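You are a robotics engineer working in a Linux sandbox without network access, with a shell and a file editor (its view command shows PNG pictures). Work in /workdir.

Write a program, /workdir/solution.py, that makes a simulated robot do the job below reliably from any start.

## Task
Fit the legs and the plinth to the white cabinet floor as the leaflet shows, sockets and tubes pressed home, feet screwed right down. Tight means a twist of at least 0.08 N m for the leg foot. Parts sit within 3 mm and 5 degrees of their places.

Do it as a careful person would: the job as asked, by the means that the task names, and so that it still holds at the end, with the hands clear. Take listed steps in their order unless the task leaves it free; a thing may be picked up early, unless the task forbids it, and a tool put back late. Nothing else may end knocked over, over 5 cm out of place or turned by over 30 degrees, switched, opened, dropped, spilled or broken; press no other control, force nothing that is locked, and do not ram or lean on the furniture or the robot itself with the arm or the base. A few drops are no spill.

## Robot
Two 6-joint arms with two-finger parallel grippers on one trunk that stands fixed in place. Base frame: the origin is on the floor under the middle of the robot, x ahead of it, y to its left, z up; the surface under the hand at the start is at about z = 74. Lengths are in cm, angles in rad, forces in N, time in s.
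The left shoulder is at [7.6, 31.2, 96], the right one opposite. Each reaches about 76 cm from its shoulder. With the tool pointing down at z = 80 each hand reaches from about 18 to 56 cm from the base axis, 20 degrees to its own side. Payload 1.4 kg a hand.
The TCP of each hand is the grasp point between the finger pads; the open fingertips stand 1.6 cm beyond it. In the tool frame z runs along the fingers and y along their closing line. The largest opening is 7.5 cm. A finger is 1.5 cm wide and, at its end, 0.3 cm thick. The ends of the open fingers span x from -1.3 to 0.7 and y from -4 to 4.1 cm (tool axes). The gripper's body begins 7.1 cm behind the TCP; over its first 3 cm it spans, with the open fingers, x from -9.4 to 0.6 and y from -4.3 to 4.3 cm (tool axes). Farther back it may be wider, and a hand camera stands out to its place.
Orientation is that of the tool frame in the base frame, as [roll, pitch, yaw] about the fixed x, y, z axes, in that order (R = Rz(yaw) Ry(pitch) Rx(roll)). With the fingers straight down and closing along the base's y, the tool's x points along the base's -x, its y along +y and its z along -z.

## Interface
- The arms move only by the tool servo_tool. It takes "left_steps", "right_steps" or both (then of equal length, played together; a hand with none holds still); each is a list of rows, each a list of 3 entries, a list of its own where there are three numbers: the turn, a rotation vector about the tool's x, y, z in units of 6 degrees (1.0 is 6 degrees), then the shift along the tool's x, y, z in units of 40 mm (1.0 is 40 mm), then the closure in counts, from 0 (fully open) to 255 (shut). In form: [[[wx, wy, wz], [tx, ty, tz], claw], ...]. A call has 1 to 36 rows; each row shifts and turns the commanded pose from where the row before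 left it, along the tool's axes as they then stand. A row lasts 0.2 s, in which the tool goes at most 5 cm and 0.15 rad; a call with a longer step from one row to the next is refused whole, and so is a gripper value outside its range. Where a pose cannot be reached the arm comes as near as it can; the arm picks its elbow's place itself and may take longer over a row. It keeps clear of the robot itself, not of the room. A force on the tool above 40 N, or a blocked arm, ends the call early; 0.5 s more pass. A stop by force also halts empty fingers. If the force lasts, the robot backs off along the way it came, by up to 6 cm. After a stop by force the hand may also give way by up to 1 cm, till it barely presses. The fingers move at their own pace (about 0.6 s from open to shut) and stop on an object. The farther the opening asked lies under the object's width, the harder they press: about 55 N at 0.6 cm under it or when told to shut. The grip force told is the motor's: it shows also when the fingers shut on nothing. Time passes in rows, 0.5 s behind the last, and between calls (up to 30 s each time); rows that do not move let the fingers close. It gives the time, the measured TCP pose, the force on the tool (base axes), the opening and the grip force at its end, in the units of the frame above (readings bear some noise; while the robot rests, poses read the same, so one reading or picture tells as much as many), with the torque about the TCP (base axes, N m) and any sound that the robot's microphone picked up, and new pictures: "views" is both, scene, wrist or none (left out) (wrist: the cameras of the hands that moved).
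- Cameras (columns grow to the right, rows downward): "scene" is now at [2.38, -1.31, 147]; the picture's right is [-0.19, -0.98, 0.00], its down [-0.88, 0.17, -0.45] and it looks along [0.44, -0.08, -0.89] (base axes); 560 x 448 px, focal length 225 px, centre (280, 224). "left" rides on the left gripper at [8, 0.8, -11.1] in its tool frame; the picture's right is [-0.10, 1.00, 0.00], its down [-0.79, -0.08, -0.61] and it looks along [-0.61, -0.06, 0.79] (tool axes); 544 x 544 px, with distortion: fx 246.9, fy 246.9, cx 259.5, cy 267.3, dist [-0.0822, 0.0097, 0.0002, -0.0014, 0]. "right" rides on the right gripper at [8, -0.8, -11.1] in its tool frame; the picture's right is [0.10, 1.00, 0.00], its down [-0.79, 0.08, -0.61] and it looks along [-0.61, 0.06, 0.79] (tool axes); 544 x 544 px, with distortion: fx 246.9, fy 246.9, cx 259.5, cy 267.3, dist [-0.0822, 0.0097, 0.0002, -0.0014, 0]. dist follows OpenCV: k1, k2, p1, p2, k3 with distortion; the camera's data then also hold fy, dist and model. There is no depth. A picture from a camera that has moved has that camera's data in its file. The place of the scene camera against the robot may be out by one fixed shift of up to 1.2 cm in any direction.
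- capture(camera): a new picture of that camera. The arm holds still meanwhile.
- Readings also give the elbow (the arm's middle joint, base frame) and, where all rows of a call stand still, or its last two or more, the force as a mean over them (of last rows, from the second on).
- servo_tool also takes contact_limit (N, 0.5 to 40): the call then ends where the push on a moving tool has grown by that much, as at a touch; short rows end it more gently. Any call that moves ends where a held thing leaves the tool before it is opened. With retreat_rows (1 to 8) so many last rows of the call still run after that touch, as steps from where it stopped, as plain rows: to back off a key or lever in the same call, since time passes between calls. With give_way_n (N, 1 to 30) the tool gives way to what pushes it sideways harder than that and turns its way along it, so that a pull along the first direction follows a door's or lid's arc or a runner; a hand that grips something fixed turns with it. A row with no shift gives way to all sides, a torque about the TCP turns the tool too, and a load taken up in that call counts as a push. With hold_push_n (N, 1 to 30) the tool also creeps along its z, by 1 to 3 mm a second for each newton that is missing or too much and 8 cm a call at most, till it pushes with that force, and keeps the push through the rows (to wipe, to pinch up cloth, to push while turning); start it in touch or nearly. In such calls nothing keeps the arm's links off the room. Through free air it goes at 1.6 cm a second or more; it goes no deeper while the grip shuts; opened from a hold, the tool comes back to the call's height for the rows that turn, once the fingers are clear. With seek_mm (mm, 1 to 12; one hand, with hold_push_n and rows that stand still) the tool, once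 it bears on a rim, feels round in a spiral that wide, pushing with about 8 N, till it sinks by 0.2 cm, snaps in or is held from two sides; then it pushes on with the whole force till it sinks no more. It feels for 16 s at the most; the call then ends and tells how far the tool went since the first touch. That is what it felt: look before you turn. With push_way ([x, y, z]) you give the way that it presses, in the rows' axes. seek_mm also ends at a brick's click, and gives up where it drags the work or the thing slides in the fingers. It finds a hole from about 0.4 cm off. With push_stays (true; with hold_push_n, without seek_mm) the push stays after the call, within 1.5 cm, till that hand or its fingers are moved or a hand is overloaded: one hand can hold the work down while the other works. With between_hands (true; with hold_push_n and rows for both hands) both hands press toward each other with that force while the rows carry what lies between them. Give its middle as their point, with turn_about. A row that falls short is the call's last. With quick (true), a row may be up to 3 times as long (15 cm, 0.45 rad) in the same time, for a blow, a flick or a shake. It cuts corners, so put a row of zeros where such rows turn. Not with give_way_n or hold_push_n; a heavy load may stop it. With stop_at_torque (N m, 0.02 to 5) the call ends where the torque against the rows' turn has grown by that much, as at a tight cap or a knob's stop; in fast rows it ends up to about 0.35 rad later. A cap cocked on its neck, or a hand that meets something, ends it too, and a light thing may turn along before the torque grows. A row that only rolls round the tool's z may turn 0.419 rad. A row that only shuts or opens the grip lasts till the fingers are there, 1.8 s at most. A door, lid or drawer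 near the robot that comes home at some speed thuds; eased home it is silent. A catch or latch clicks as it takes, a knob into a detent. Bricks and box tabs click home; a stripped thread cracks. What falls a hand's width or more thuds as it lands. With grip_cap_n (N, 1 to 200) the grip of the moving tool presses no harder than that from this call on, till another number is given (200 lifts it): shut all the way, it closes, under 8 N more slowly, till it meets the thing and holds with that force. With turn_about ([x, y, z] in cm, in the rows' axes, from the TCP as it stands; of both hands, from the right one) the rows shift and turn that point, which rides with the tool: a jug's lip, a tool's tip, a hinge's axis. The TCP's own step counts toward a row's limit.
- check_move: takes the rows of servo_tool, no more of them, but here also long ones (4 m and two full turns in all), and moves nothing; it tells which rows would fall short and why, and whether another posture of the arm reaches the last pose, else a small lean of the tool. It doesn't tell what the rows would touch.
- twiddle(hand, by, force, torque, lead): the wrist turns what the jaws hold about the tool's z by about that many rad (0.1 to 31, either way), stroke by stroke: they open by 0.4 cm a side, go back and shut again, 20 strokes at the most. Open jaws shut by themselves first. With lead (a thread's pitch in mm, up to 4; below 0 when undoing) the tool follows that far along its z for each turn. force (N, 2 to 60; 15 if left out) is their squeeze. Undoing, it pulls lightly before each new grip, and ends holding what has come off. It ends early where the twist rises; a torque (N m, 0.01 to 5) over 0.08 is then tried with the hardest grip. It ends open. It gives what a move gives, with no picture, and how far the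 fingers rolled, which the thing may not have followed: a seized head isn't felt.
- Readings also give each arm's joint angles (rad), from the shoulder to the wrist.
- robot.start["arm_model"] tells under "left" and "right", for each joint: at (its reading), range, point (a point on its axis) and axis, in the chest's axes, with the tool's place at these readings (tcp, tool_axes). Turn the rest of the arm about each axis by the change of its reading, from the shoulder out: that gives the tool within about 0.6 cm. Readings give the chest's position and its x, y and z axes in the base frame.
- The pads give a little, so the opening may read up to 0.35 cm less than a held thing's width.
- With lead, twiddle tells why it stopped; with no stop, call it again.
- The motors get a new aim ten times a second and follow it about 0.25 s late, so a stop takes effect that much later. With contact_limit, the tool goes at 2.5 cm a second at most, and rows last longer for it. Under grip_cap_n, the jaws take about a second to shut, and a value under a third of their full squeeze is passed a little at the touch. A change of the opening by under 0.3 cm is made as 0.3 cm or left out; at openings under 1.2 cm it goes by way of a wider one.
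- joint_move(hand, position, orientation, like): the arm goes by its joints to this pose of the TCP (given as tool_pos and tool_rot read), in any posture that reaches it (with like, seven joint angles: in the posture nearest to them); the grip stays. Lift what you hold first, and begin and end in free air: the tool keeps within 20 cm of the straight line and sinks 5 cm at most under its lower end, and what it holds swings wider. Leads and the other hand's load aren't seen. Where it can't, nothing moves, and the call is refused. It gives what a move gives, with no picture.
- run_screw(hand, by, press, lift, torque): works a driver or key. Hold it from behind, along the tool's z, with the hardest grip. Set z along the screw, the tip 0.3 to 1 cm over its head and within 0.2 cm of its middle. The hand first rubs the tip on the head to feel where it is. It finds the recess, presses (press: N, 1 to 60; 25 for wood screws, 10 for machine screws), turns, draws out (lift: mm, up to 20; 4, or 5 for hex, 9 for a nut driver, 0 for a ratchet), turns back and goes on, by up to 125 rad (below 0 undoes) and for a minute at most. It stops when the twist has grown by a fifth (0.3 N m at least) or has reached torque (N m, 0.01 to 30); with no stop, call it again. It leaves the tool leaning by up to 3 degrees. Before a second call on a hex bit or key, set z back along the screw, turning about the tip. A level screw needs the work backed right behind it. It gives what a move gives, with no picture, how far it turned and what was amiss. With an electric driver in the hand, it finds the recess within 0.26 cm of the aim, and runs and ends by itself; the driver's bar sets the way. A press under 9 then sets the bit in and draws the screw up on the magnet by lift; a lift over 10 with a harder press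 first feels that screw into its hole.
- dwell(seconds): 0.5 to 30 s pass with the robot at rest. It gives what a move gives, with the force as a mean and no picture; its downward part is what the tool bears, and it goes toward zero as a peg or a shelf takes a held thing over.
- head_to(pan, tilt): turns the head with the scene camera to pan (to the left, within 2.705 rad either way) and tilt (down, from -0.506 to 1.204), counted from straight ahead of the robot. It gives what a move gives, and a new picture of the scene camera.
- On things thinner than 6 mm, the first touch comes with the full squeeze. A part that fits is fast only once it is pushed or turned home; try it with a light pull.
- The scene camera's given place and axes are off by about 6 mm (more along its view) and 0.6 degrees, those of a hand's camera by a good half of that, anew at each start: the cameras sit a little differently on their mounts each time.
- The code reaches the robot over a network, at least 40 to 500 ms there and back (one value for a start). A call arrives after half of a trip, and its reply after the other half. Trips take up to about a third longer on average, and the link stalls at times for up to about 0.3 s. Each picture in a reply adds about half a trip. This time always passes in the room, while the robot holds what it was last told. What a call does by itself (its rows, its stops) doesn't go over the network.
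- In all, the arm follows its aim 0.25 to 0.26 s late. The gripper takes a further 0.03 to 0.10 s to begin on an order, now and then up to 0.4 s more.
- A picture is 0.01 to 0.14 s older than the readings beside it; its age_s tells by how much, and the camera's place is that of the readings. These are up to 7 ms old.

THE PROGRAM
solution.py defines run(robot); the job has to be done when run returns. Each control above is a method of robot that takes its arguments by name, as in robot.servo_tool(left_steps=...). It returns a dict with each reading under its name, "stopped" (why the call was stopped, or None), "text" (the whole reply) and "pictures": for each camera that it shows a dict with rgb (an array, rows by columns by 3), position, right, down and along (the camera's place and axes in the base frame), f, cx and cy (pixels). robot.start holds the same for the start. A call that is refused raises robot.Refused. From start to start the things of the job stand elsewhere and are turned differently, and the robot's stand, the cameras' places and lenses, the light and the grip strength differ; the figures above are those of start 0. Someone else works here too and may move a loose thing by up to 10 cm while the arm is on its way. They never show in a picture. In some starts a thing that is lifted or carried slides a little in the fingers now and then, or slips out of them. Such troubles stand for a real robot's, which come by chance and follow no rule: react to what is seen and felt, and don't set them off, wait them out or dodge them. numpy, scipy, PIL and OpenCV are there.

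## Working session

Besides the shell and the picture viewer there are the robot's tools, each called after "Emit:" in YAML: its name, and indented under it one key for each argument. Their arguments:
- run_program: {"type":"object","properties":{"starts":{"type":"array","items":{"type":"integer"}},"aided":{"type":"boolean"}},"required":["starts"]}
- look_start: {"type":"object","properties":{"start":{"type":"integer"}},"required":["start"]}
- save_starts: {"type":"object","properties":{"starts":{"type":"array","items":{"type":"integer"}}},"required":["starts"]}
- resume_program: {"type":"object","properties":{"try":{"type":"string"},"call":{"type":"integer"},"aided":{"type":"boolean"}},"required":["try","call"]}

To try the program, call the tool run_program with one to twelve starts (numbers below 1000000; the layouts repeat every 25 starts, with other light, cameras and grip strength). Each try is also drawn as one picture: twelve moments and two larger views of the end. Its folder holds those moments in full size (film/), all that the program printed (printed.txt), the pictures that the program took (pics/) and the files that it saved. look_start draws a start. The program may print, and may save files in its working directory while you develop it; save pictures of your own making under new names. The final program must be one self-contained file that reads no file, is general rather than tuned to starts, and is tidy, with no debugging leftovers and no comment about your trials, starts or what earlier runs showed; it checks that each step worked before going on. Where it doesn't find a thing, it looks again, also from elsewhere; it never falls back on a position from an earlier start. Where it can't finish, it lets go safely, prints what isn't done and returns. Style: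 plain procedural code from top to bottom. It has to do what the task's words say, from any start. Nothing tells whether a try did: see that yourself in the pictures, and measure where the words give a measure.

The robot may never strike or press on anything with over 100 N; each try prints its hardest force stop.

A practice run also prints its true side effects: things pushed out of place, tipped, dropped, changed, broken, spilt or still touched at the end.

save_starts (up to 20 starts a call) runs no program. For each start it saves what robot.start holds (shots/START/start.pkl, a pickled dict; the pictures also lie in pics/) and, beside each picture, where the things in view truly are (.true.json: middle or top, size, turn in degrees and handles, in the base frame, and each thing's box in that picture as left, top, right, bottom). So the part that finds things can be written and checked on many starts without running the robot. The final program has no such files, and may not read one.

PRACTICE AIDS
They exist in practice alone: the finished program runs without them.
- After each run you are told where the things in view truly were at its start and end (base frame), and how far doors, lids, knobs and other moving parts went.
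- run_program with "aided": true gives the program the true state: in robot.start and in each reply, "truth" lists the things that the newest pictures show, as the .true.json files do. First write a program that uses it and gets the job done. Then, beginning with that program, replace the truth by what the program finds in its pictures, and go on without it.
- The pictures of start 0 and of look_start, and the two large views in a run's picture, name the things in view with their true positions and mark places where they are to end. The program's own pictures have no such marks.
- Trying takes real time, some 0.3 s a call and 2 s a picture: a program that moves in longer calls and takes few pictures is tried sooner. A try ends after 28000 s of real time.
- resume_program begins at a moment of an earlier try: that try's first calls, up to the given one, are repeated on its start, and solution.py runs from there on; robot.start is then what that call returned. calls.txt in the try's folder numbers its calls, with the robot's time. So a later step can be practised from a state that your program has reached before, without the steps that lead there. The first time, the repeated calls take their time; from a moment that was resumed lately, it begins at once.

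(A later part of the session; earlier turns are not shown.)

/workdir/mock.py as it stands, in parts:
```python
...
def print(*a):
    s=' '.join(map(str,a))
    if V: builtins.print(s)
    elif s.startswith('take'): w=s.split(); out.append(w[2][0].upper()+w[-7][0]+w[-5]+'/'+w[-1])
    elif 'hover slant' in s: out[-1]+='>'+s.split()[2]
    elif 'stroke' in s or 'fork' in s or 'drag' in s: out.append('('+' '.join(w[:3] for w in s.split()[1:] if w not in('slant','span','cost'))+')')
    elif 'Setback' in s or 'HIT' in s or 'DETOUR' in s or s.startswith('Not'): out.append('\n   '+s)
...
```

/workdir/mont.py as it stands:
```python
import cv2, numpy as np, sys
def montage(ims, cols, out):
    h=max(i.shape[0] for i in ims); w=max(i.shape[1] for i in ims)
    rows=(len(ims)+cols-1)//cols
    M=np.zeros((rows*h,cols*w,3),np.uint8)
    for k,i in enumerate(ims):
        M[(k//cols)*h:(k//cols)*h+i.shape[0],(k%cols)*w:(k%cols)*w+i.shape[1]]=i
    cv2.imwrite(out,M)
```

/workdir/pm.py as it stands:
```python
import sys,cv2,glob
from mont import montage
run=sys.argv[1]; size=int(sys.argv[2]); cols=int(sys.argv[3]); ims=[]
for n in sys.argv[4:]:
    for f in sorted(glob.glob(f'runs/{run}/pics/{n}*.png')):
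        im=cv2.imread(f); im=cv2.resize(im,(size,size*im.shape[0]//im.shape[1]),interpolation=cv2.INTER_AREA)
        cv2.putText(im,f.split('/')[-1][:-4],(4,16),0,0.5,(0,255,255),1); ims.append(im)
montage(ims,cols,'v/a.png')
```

View /workdir/runs/058_start178/film.png

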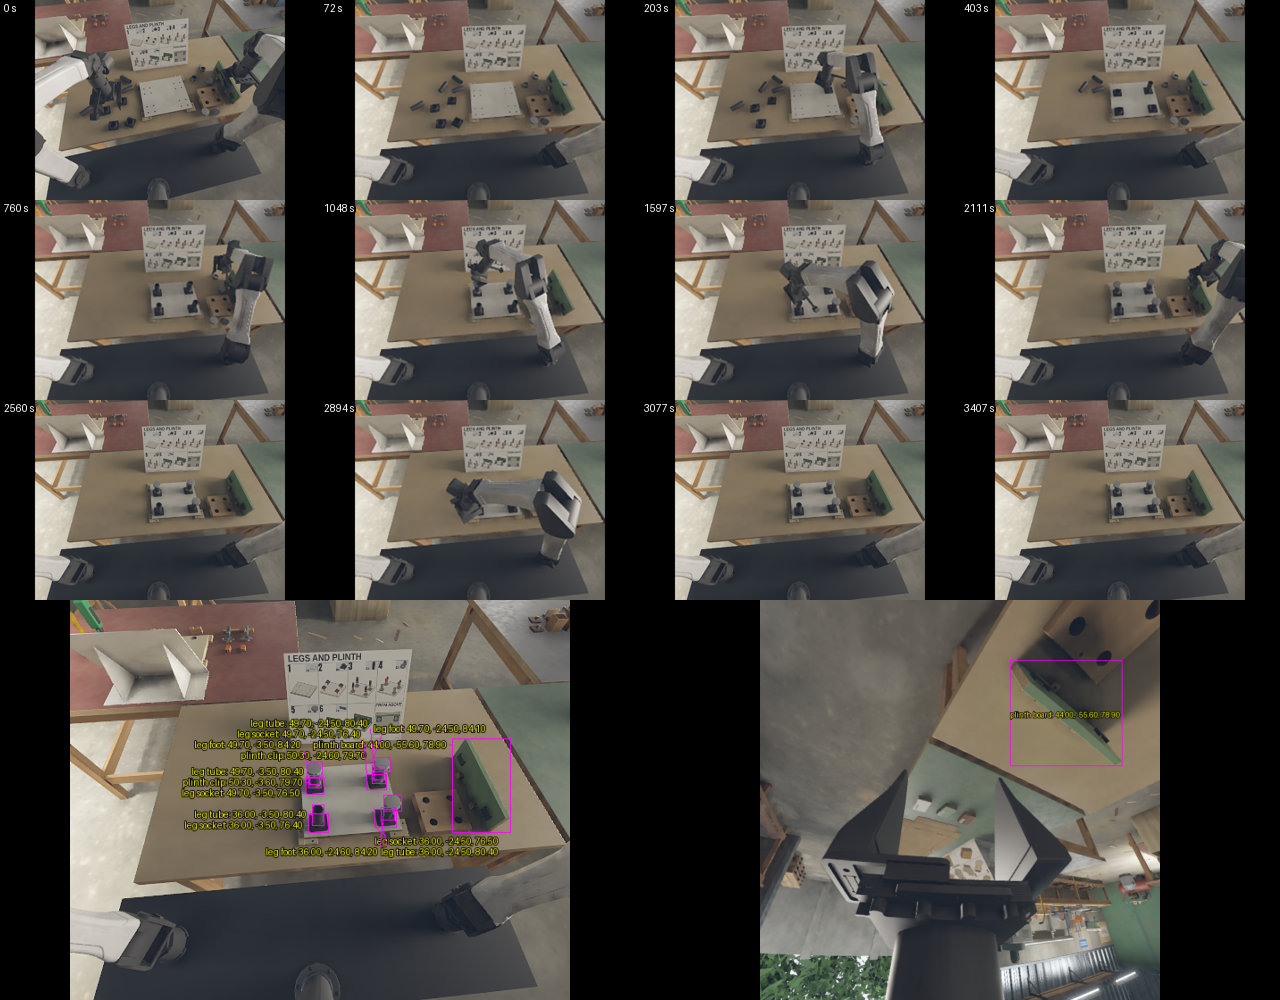

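```bash
cd /workdir && python3 pm.py 058_start178 330 5 578 582 585 591 609 626 646 663 680 698 701 705 708 710 714 716 719 726 744 802; grep -n "^def feel_in" -A50 src/*.py | grep -v '#D$' | cut -d- -f3- ; grep -n "^def look_in_hand" -A40 src/*.py | grep -v '#D$' | cut -d- -f3-; sed -n '525,560p' runs/058_start178/calls.txt | tr '\n' ';'
```

```text
src/k_job.py:11:def feel_in(arm, goal, depth, force):
    """Set the load on its seat again and again, till a push sinks it by this depth.

    The place of a tube's lower end is least certain across the fingers' closing line.
    """
    kind, misses, strays = arm.load.kind, [], [np.zeros(3)]
    rim, across = shift(kind.entry * Z) @ goal, np.cross(tool_pose(arm)[:3, 1], Z)
    stretch = np.eye(3) + (kind is TUBE) * (0.3 * np.eye(3) + np.outer(across, across))
    for attempt in range(1, 25):
        aim = best_aim(misses, stretch) - np.mean(strays[-3:], 0)
        land(arm, shift(aim) @ rim @ inv(arm.grip), 0.25)
        miss = step_to(rim, load_pose(arm))[:3] * [1, 1, 0]
        if norm(miss - aim) > 1.5:
            raise Setback(f"something is in the way of the {kind.name}")
        strays.append(np.clip(miss - aim, -0.6, 0.6))
        push(arm, [force / 2, force, force], spot(arm.grip), shift(miss - 1.5 * depth * Z) @ rim @ inv(arm.grip))
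        misses.append(step_to(rim, load_pose(arm))[:3])
        if misses[-1][2] < -depth:
            return
        push(arm, [force / 3, 0], spot(arm.grip))
        if attempt % 4 == 0:
            follow(arm, upward_path(arm, 1.5), picture=True)
            arm.grip = arm.first_grip
            look_in_hand(arm)
    raise Setback(f"the {kind.name} does not go onto its seat")


def press(arm, pose, point, forces):
    """Press a point of the tool down toward a pose, harder and harder, till a part snaps in."""
    force = forces[0] / 2
    for harder in forces:
        miss = step_to(pose, tool_pose(arm))
        if "snap" in job.heard or miss[2] < -0.6 or norm(miss[:2]) > 1.0:
            break
        try:
            push(arm, [(force + harder) / 2, harder, harder], point, shift(miss[:3] * [1, 1, 0]) @ pose)
        except Setback:
            return
        force = harder
    push(arm, [force / 2, 1, 0], point)


def press_in_grip(arm, goal, forces):
    press(arm, goal @ inv(arm.grip), spot(arm.grip), forces)
    return "snap" in job.heard


def set_socket(arm, goal):
src/i_look.py:203:def look_in_hand(arm):
    """See how the load sits in the fingers: about as it was taken, slid down a little, or otherwise."""
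    view, kind = hand_view(arm), arm.load.kind
    pose = view.tool @ arm.grip
    tool_axes, own_axes = (np.kron(np.eye(2), T[:3, :3].T) for T in (view.tool, pose))
    snug, slack = (np.r_[spread(shifts, turns) @ tool_axes, spread([0, 0, 0.02 * kind.height], [0, 0, spin]) @ own_axes]
                   for shifts, turns, spin in [([0.09, 0.06, 0.09], [0.7, 0.5, 0.7], 3), ([0.35, 0.06, 0.35], [2, 6, 2], 6)])
    fits = [fit(view, kind, shift(-sunk * Z) @ pose, steps, [arm.load]) for sunk, steps in [(0, snug), (0.5, 1.3 * snug), (0, slack)]]
    pose, share = fits[np.argmax(np.array([share for _, share in fits]) - [0, 0.06, 0.18])]
    if share > 0.3:
        arm.grip, arm.load.pose = inv(view.tool) @ pose, pose
        if pose[2, 2] > 0.9 and upside_down(arm.load, [view]):
            arm.grip = arm.grip @ END_FOR_END
            raise Setback("the leg tube is upside down")


525 1488.5 s servo_tool;526 1489.8 s joint_move;527 1497.7 s servo_tool;528 1499.4 s servo_tool;529 1503.1 s servo_tool;530 1504.8 s servo_tool;531 1506.7 s servo_tool;532 1508.6 s servo_tool;533 1509.6 s joint_move;534 1516.7 s servo_tool;535 1519.8 s servo_tool;536 1521.4 s servo_tool;537 1522.7 s servo_tool;538 1523.8 s servo_tool;539 1526.5 s servo_tool;540 1528.1 s servo_tool;541 1529.4 s servo_tool;542 1530.5 s servo_tool;543 1533.2 s servo_tool;544 1534.8 s servo_tool;545 1536.1 s servo_tool;546 1537.2 s servo_tool;547 1539.8 s servo_tool;548 1541.5 s servo_tool;549 1542.8 s servo_tool;550 1543.9 s servo_tool;551 1545.7 s servo_tool;552 1548.7 s servo_tool;553 1550.3 s servo_tool;554 1551.6 s servo_tool;555 1552.6 s servo_tool;556 1555.3 s servo_tool;557 1557.0 s servo_tool;558 1558.3 s servo_tool;559 1559.3 s servo_tool;560 1562.0 s servo_tool;
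```

View /workdir/v/a.png

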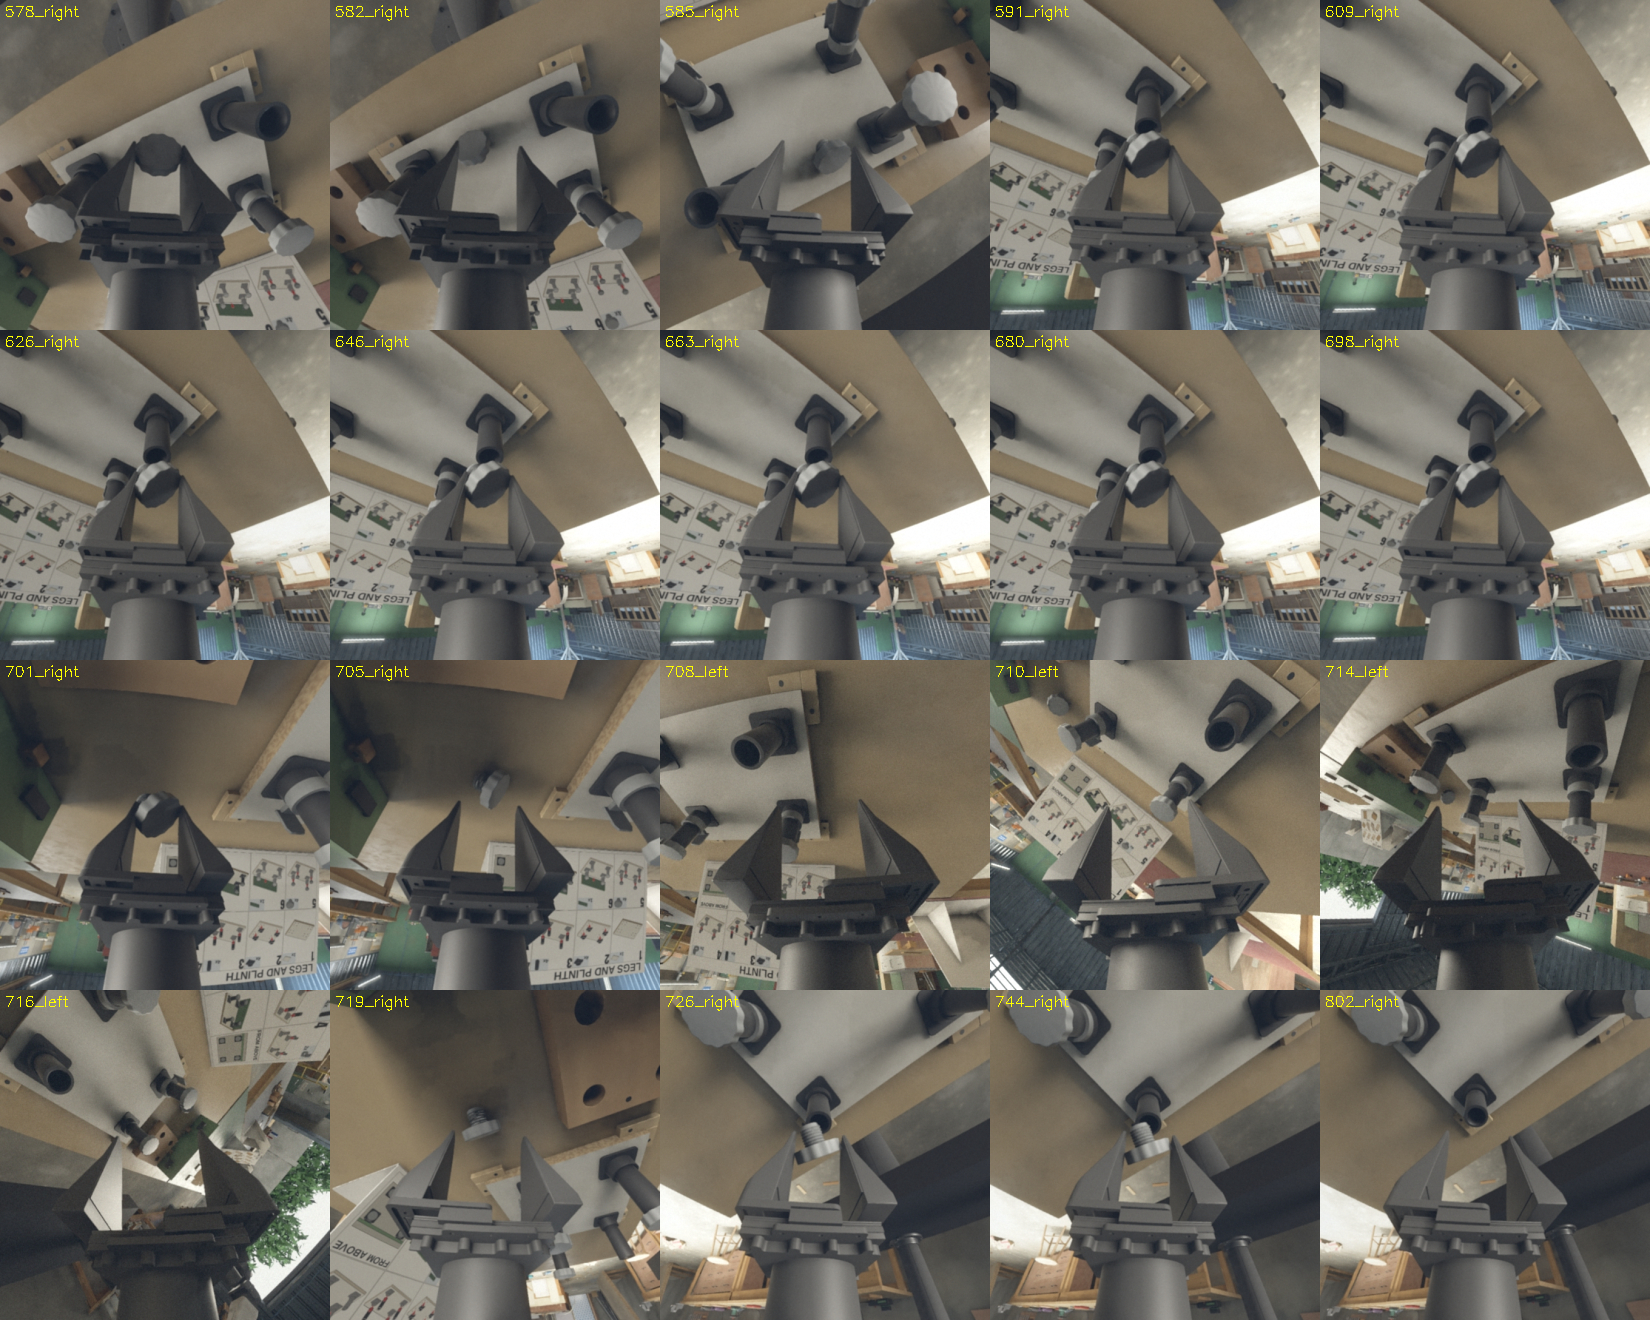

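```bash
cd /workdir; echo "foot setbacks in all unaided production tries:"; grep -H "leg foot" runs/0{37,44,45,47,53,57,58}_start*/printed.txt | grep -v "not where it was\|can be taken\|Not done" | cut -c6-150; cat > /tmp/m2.py <<'E'
import numpy as np
# end states as the run reply gave them: floor middle, tubes, feet, clips, plinth
R={
170:((49.5,-9),[(54.7,1.5,80.4),(41,1.5,80.4),(41,-19.5,80.4),(54.7,-19.5,80.4)],[(54.7,1.5,84.2),(41,1.5,84.2),(41,-19.6,84.2),(54.7,-19.5,84.1)],[(55.3,-19.5,79.7),(55.3,1.5,79.7)],(58.5,-9.2,80.7)),
171:((44.5,-14),[(36,-24.5,80.4),(36,-3.5,80.4),(49.7,-3.5,80.4),(49.7,-24.5,80.4)],[(49.7,-3.5,84.2),(36,-24.5,84.1),(49.7,-24.5,84.1),(36,-3.5,84.2)],[(50.4,-3.5,79.7),(50.3,-24.5,79.7)],(53.5,-14.1,80.7)),
172:((39.5,-14),[(31,-3.5,80.4),(44.7,-24.5,80.4),(31,-24.5,80.4),(44.7,-3.5,80.4)],[(31,-24.5,84.1),(31,-3.5,84.2),(44.7,-24.5,84.1),(44.7,-3.5,84.1)],[(45.3,-24.5,79.7),(45.4,-3.5,79.7)],(48.5,-13.9,80.7)),
173:((44.5,-14),[(36,-3.5,80.4),(49.7,-3.5,80.4),(49.7,-24.5,80.4),(36,-24.5,80.4)],[(36,-24.5,84.2),(36,-3.5,84.1),(49.7,-24.5,84.1),(49.7,-3.5,84.1)],[(50.4,-3.4,79.7),(50.4,-24.4,79.7)],(53.6,-13.9,80.7)),
174:((49.5,-9),[(41,-19.5,80.4),(54.7,-19.5,80.4),(41,1.5,80.4),(54.7,1.5,80.4)],[(41,1.5,84.2),(54.7,-19.5,84.1),(54.7,1.5,84.1),(41,-19.5,84.1)],[(55.4,1.5,79.7),(55.3,-19.5,79.7)],(58.6,-9,80.7)),
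175:((49.5,-14),[(41,-24.5,80.4),(41,-3.5,80.4),(54.7,-24.5,80.4),(54.7,-3.5,80.4)],[(41,-3.5,84.2),(54.7,-3.5,84.2),(54.7,-24.5,84.1),(41,-24.5,84.2)],[(55.3,-24.5,79.7),(55.4,-3.5,79.7)],(58.5,-14.2,80.7)),
176:((44.5,1),[(49.6,-9.5,80.4),(36,11.5,80.4),(35.9,-9.5,80.4),(49.6,11.5,80.4)],[(49.6,-9.5,84.1),(49.6,11.5,84.2),(35.9,-9.5,84.2),(36,11.5,84.2)],[(50.4,11.5,79.7),(50.4,-9.5,79.7)],(53.5,1,80.7)),
177:((49.5,-4),[(54.6,-14.5,80.4),(41,-14.5,80.4),(41,6.5,80.4),(54.7,6.5,80.4)],[(41,-14.5,84.2),(41,6.5,84.2),(54.7,6.5,84.2),(54.6,-14.5,84.1)],[(55.3,6.5,79.7),(55.2,-14.5,79.7)],(58.4,-4,80.7)),
179:((44.5,-9),[(36,1.4,80.4),(36,-19.6,80.4),(49.7,1.5,80.4),(49.7,-19.5,80.4)],[(49.7,1.5,84.1),(36,1.4,84.2),(36,-19.6,84.2),(49.7,-19.5,84.2)],[(50.3,1.4,79.7),(50.3,-19.6,79.7)],(53.4,-9.1,80.7)),
180:((44.5,-9),[(49.7,1.5,80.4),(49.7,-19.5,80.4),(36,-19.5,80.4),(36,1.5,80.4)],[(36,-19.5,84.2),(49.7,1.5,84.2),(36,1.5,84.1),(49.7,-19.5,84.2)],[(50.3,-19.5,79.7),(50.3,1.5,79.7)],(53.5,-9.1,80.7)),
181:((44.5,-14),[(49.7,-24.6,80.4),(36,-3.6,80.4),(49.7,-3.6,80.4),(36,-24.6,80.5)],[(49.7,-24.6,84.1),(49.7,-3.6,84.1),(36,-3.6,84.2),(36,-24.7,84.2)],[(50.4,-3.5,79.7),(50.3,-24.6,79.7)],(53.5,-14.1,80.7))}
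for s,(F,T,Ft,C,P) in R.items():
    L=np.array([(F[0]+a,F[1]+b) for a in(-8.5,5.2) for b in(-10.5,10.5)])
    def off(ps,z,dx=0): return max(np.linalg.norm(np.c_[L+[dx,0],[z]*4]-p,axis=1).min() for p in ps)*10
    print(s,'worst mm: tube %.1f foot %.1f clip %.1f plinth %.1f'%(off(T,80.4),off(Ft,84.15),off(C,79.7,.65),10*np.linalg.norm(np.array(P)-[F[0]+9,F[1],80.7])))
E
python3 /tmp/m2.py; python3 - <<'E'
import cv2,glob,numpy as np
ims=[]
for s in range(170,182):
    f=sorted(glob.glob(f'/workdir/runs/058_start{s}/pics/*_right.png'),key=lambda p:int(p.split('/')[-1].split('_')[0]))[-1]
    im=cv2.resize(cv2.imread(f),(400,400),interpolation=cv2.INTER_AREA);cv2.putText(im,str(s),(5,22),0,.7,(0,255,255),2);ims.append(im)
cv2.imwrite('/workdir/v/ends.png',np.vstack([np.hstack(ims[i:i+4]) for i in (0,4,8)]))
E
```

```text
foot setbacks in all unaided production tries:
037_start100/printed.txt:Setback with leg foot 4: a move was stopped in row 5 (right hand): the held thing left the tool; the commanded pose is n
037_start106/printed.txt:Setback with leg foot 4: the leg foot does not sit on its seat
044_start113/printed.txt:Setback with leg foot 3: the leg foot does not get tight
044_start115/printed.txt:Setback with leg foot 4: something is in the way of the fingers
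044_start115/printed.txt:Setback with leg foot 4: something is in the way of the fingers
047_start135/printed.txt:Setback with leg foot 4: something is in the way of the fingers
053_start156/printed.txt:Setback with leg foot 4: the leg foot is not in its tube
057_start165/printed.txt:Setback with leg foot 4: something is in the way of the fingers
058_start176/printed.txt:Setback with leg foot 4: the leg foot does not get tight
058_start178/printed.txt:Setback with leg foot 4: the leg foot does not go onto its seat
058_start178/printed.txt:Setback with leg foot 4: the leg foot does not sit on its seat
170 worst mm: tube 0.0 foot 1.1 clip 0.5 plinth 2.0
171 worst mm: tube 0.0 foot 0.5 clip 0.5 plinth 1.0
172 worst mm: tube 0.0 foot 0.5 clip 0.5 plinth 1.0
173 worst mm: tube 0.0 foot 0.5 clip 1.1 plinth 1.4
174 worst mm: tube 0.0 foot 0.5 clip 0.5 plinth 1.0
175 worst mm: tube 0.0 foot 0.5 clip 0.5 plinth 2.0
176 worst mm: tube 1.0 foot 1.1 clip 0.5 plinth 0.0
177 worst mm: tube 1.0 foot 1.1 clip 1.5 plinth 1.0
179 worst mm: tube 1.0 foot 1.1 clip 1.1 plinth 1.4
180 worst mm: tube 0.0 foot 0.5 clip 0.5 plinth 1.0
181 worst mm: tube 1.4 foot 2.1 clip 1.1 plinth 1.0
```

View /workdir/v/ends.png

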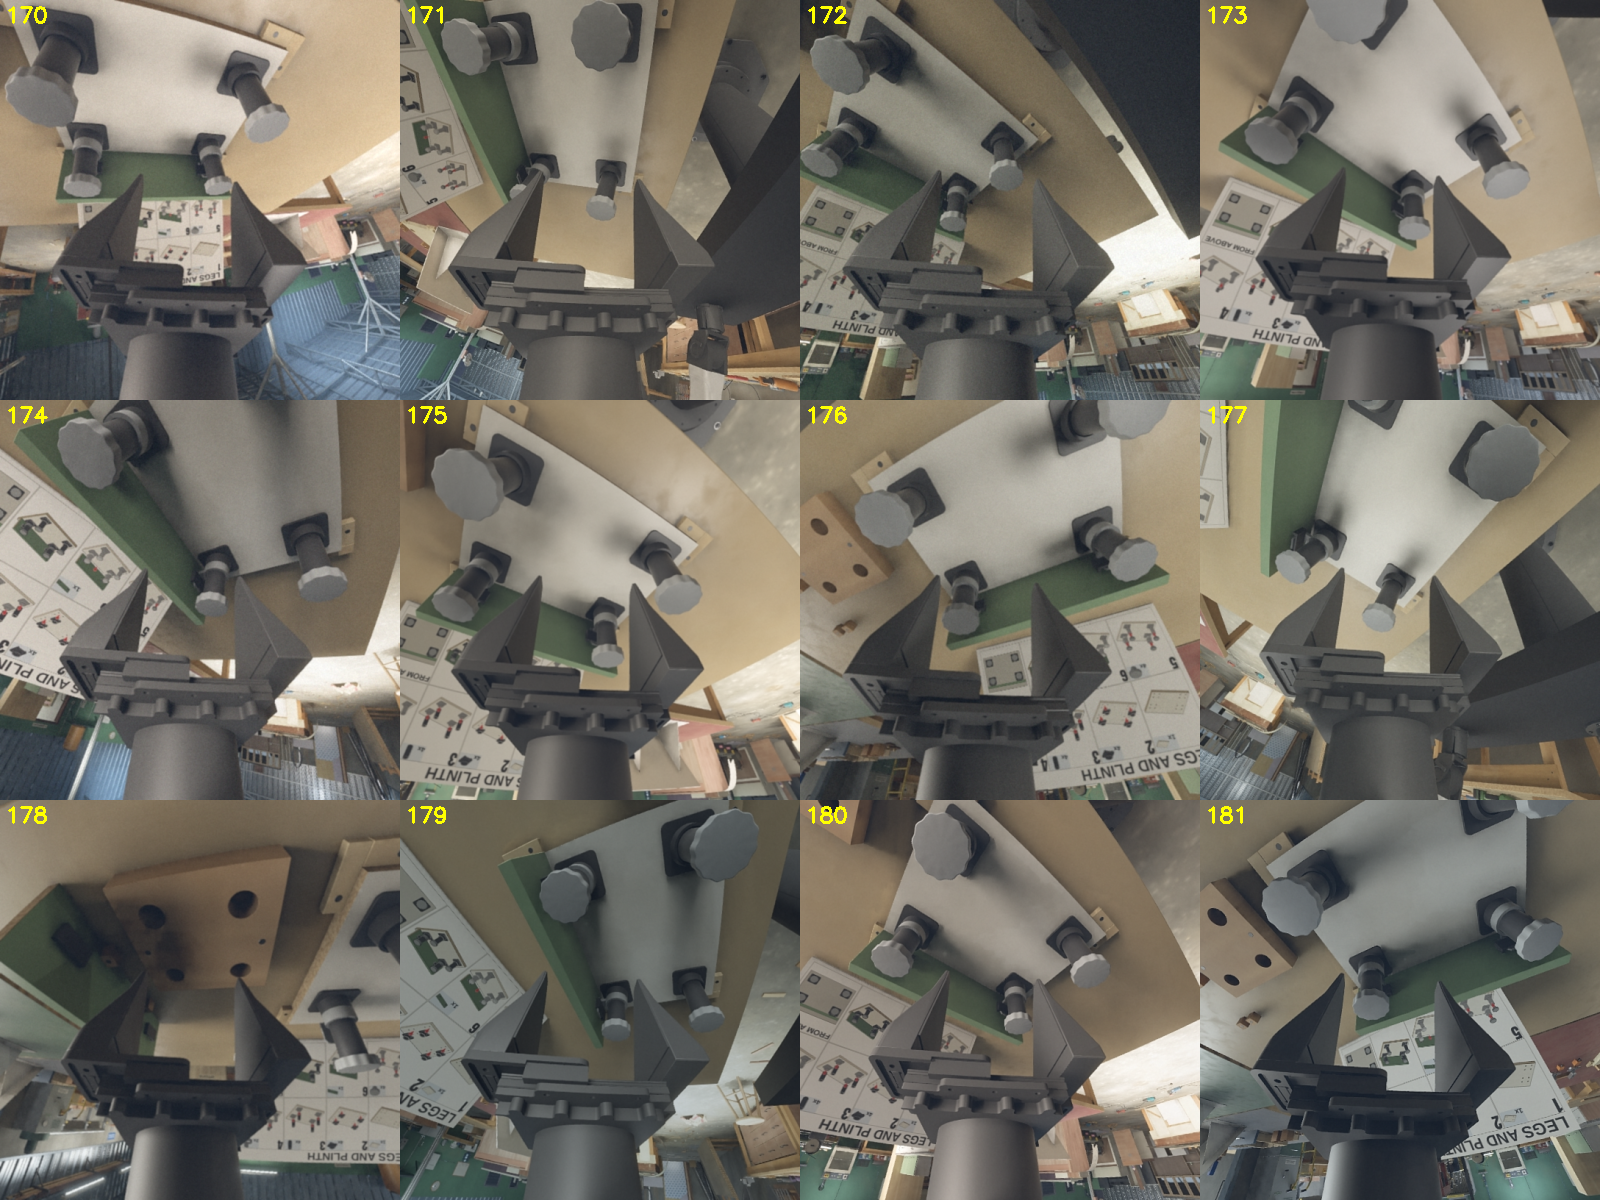

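```bash
cd /workdir && cmp solution.py runs/058_start181/solution.py && cmp solution.py runs/057_start160/solution.py && python3 -c "import ast;ast.parse(open('solution.py').read());print('solution.py is the file that ran at starts 160-181')"
```

```text
solution.py is the file that ran at starts 160-181
```

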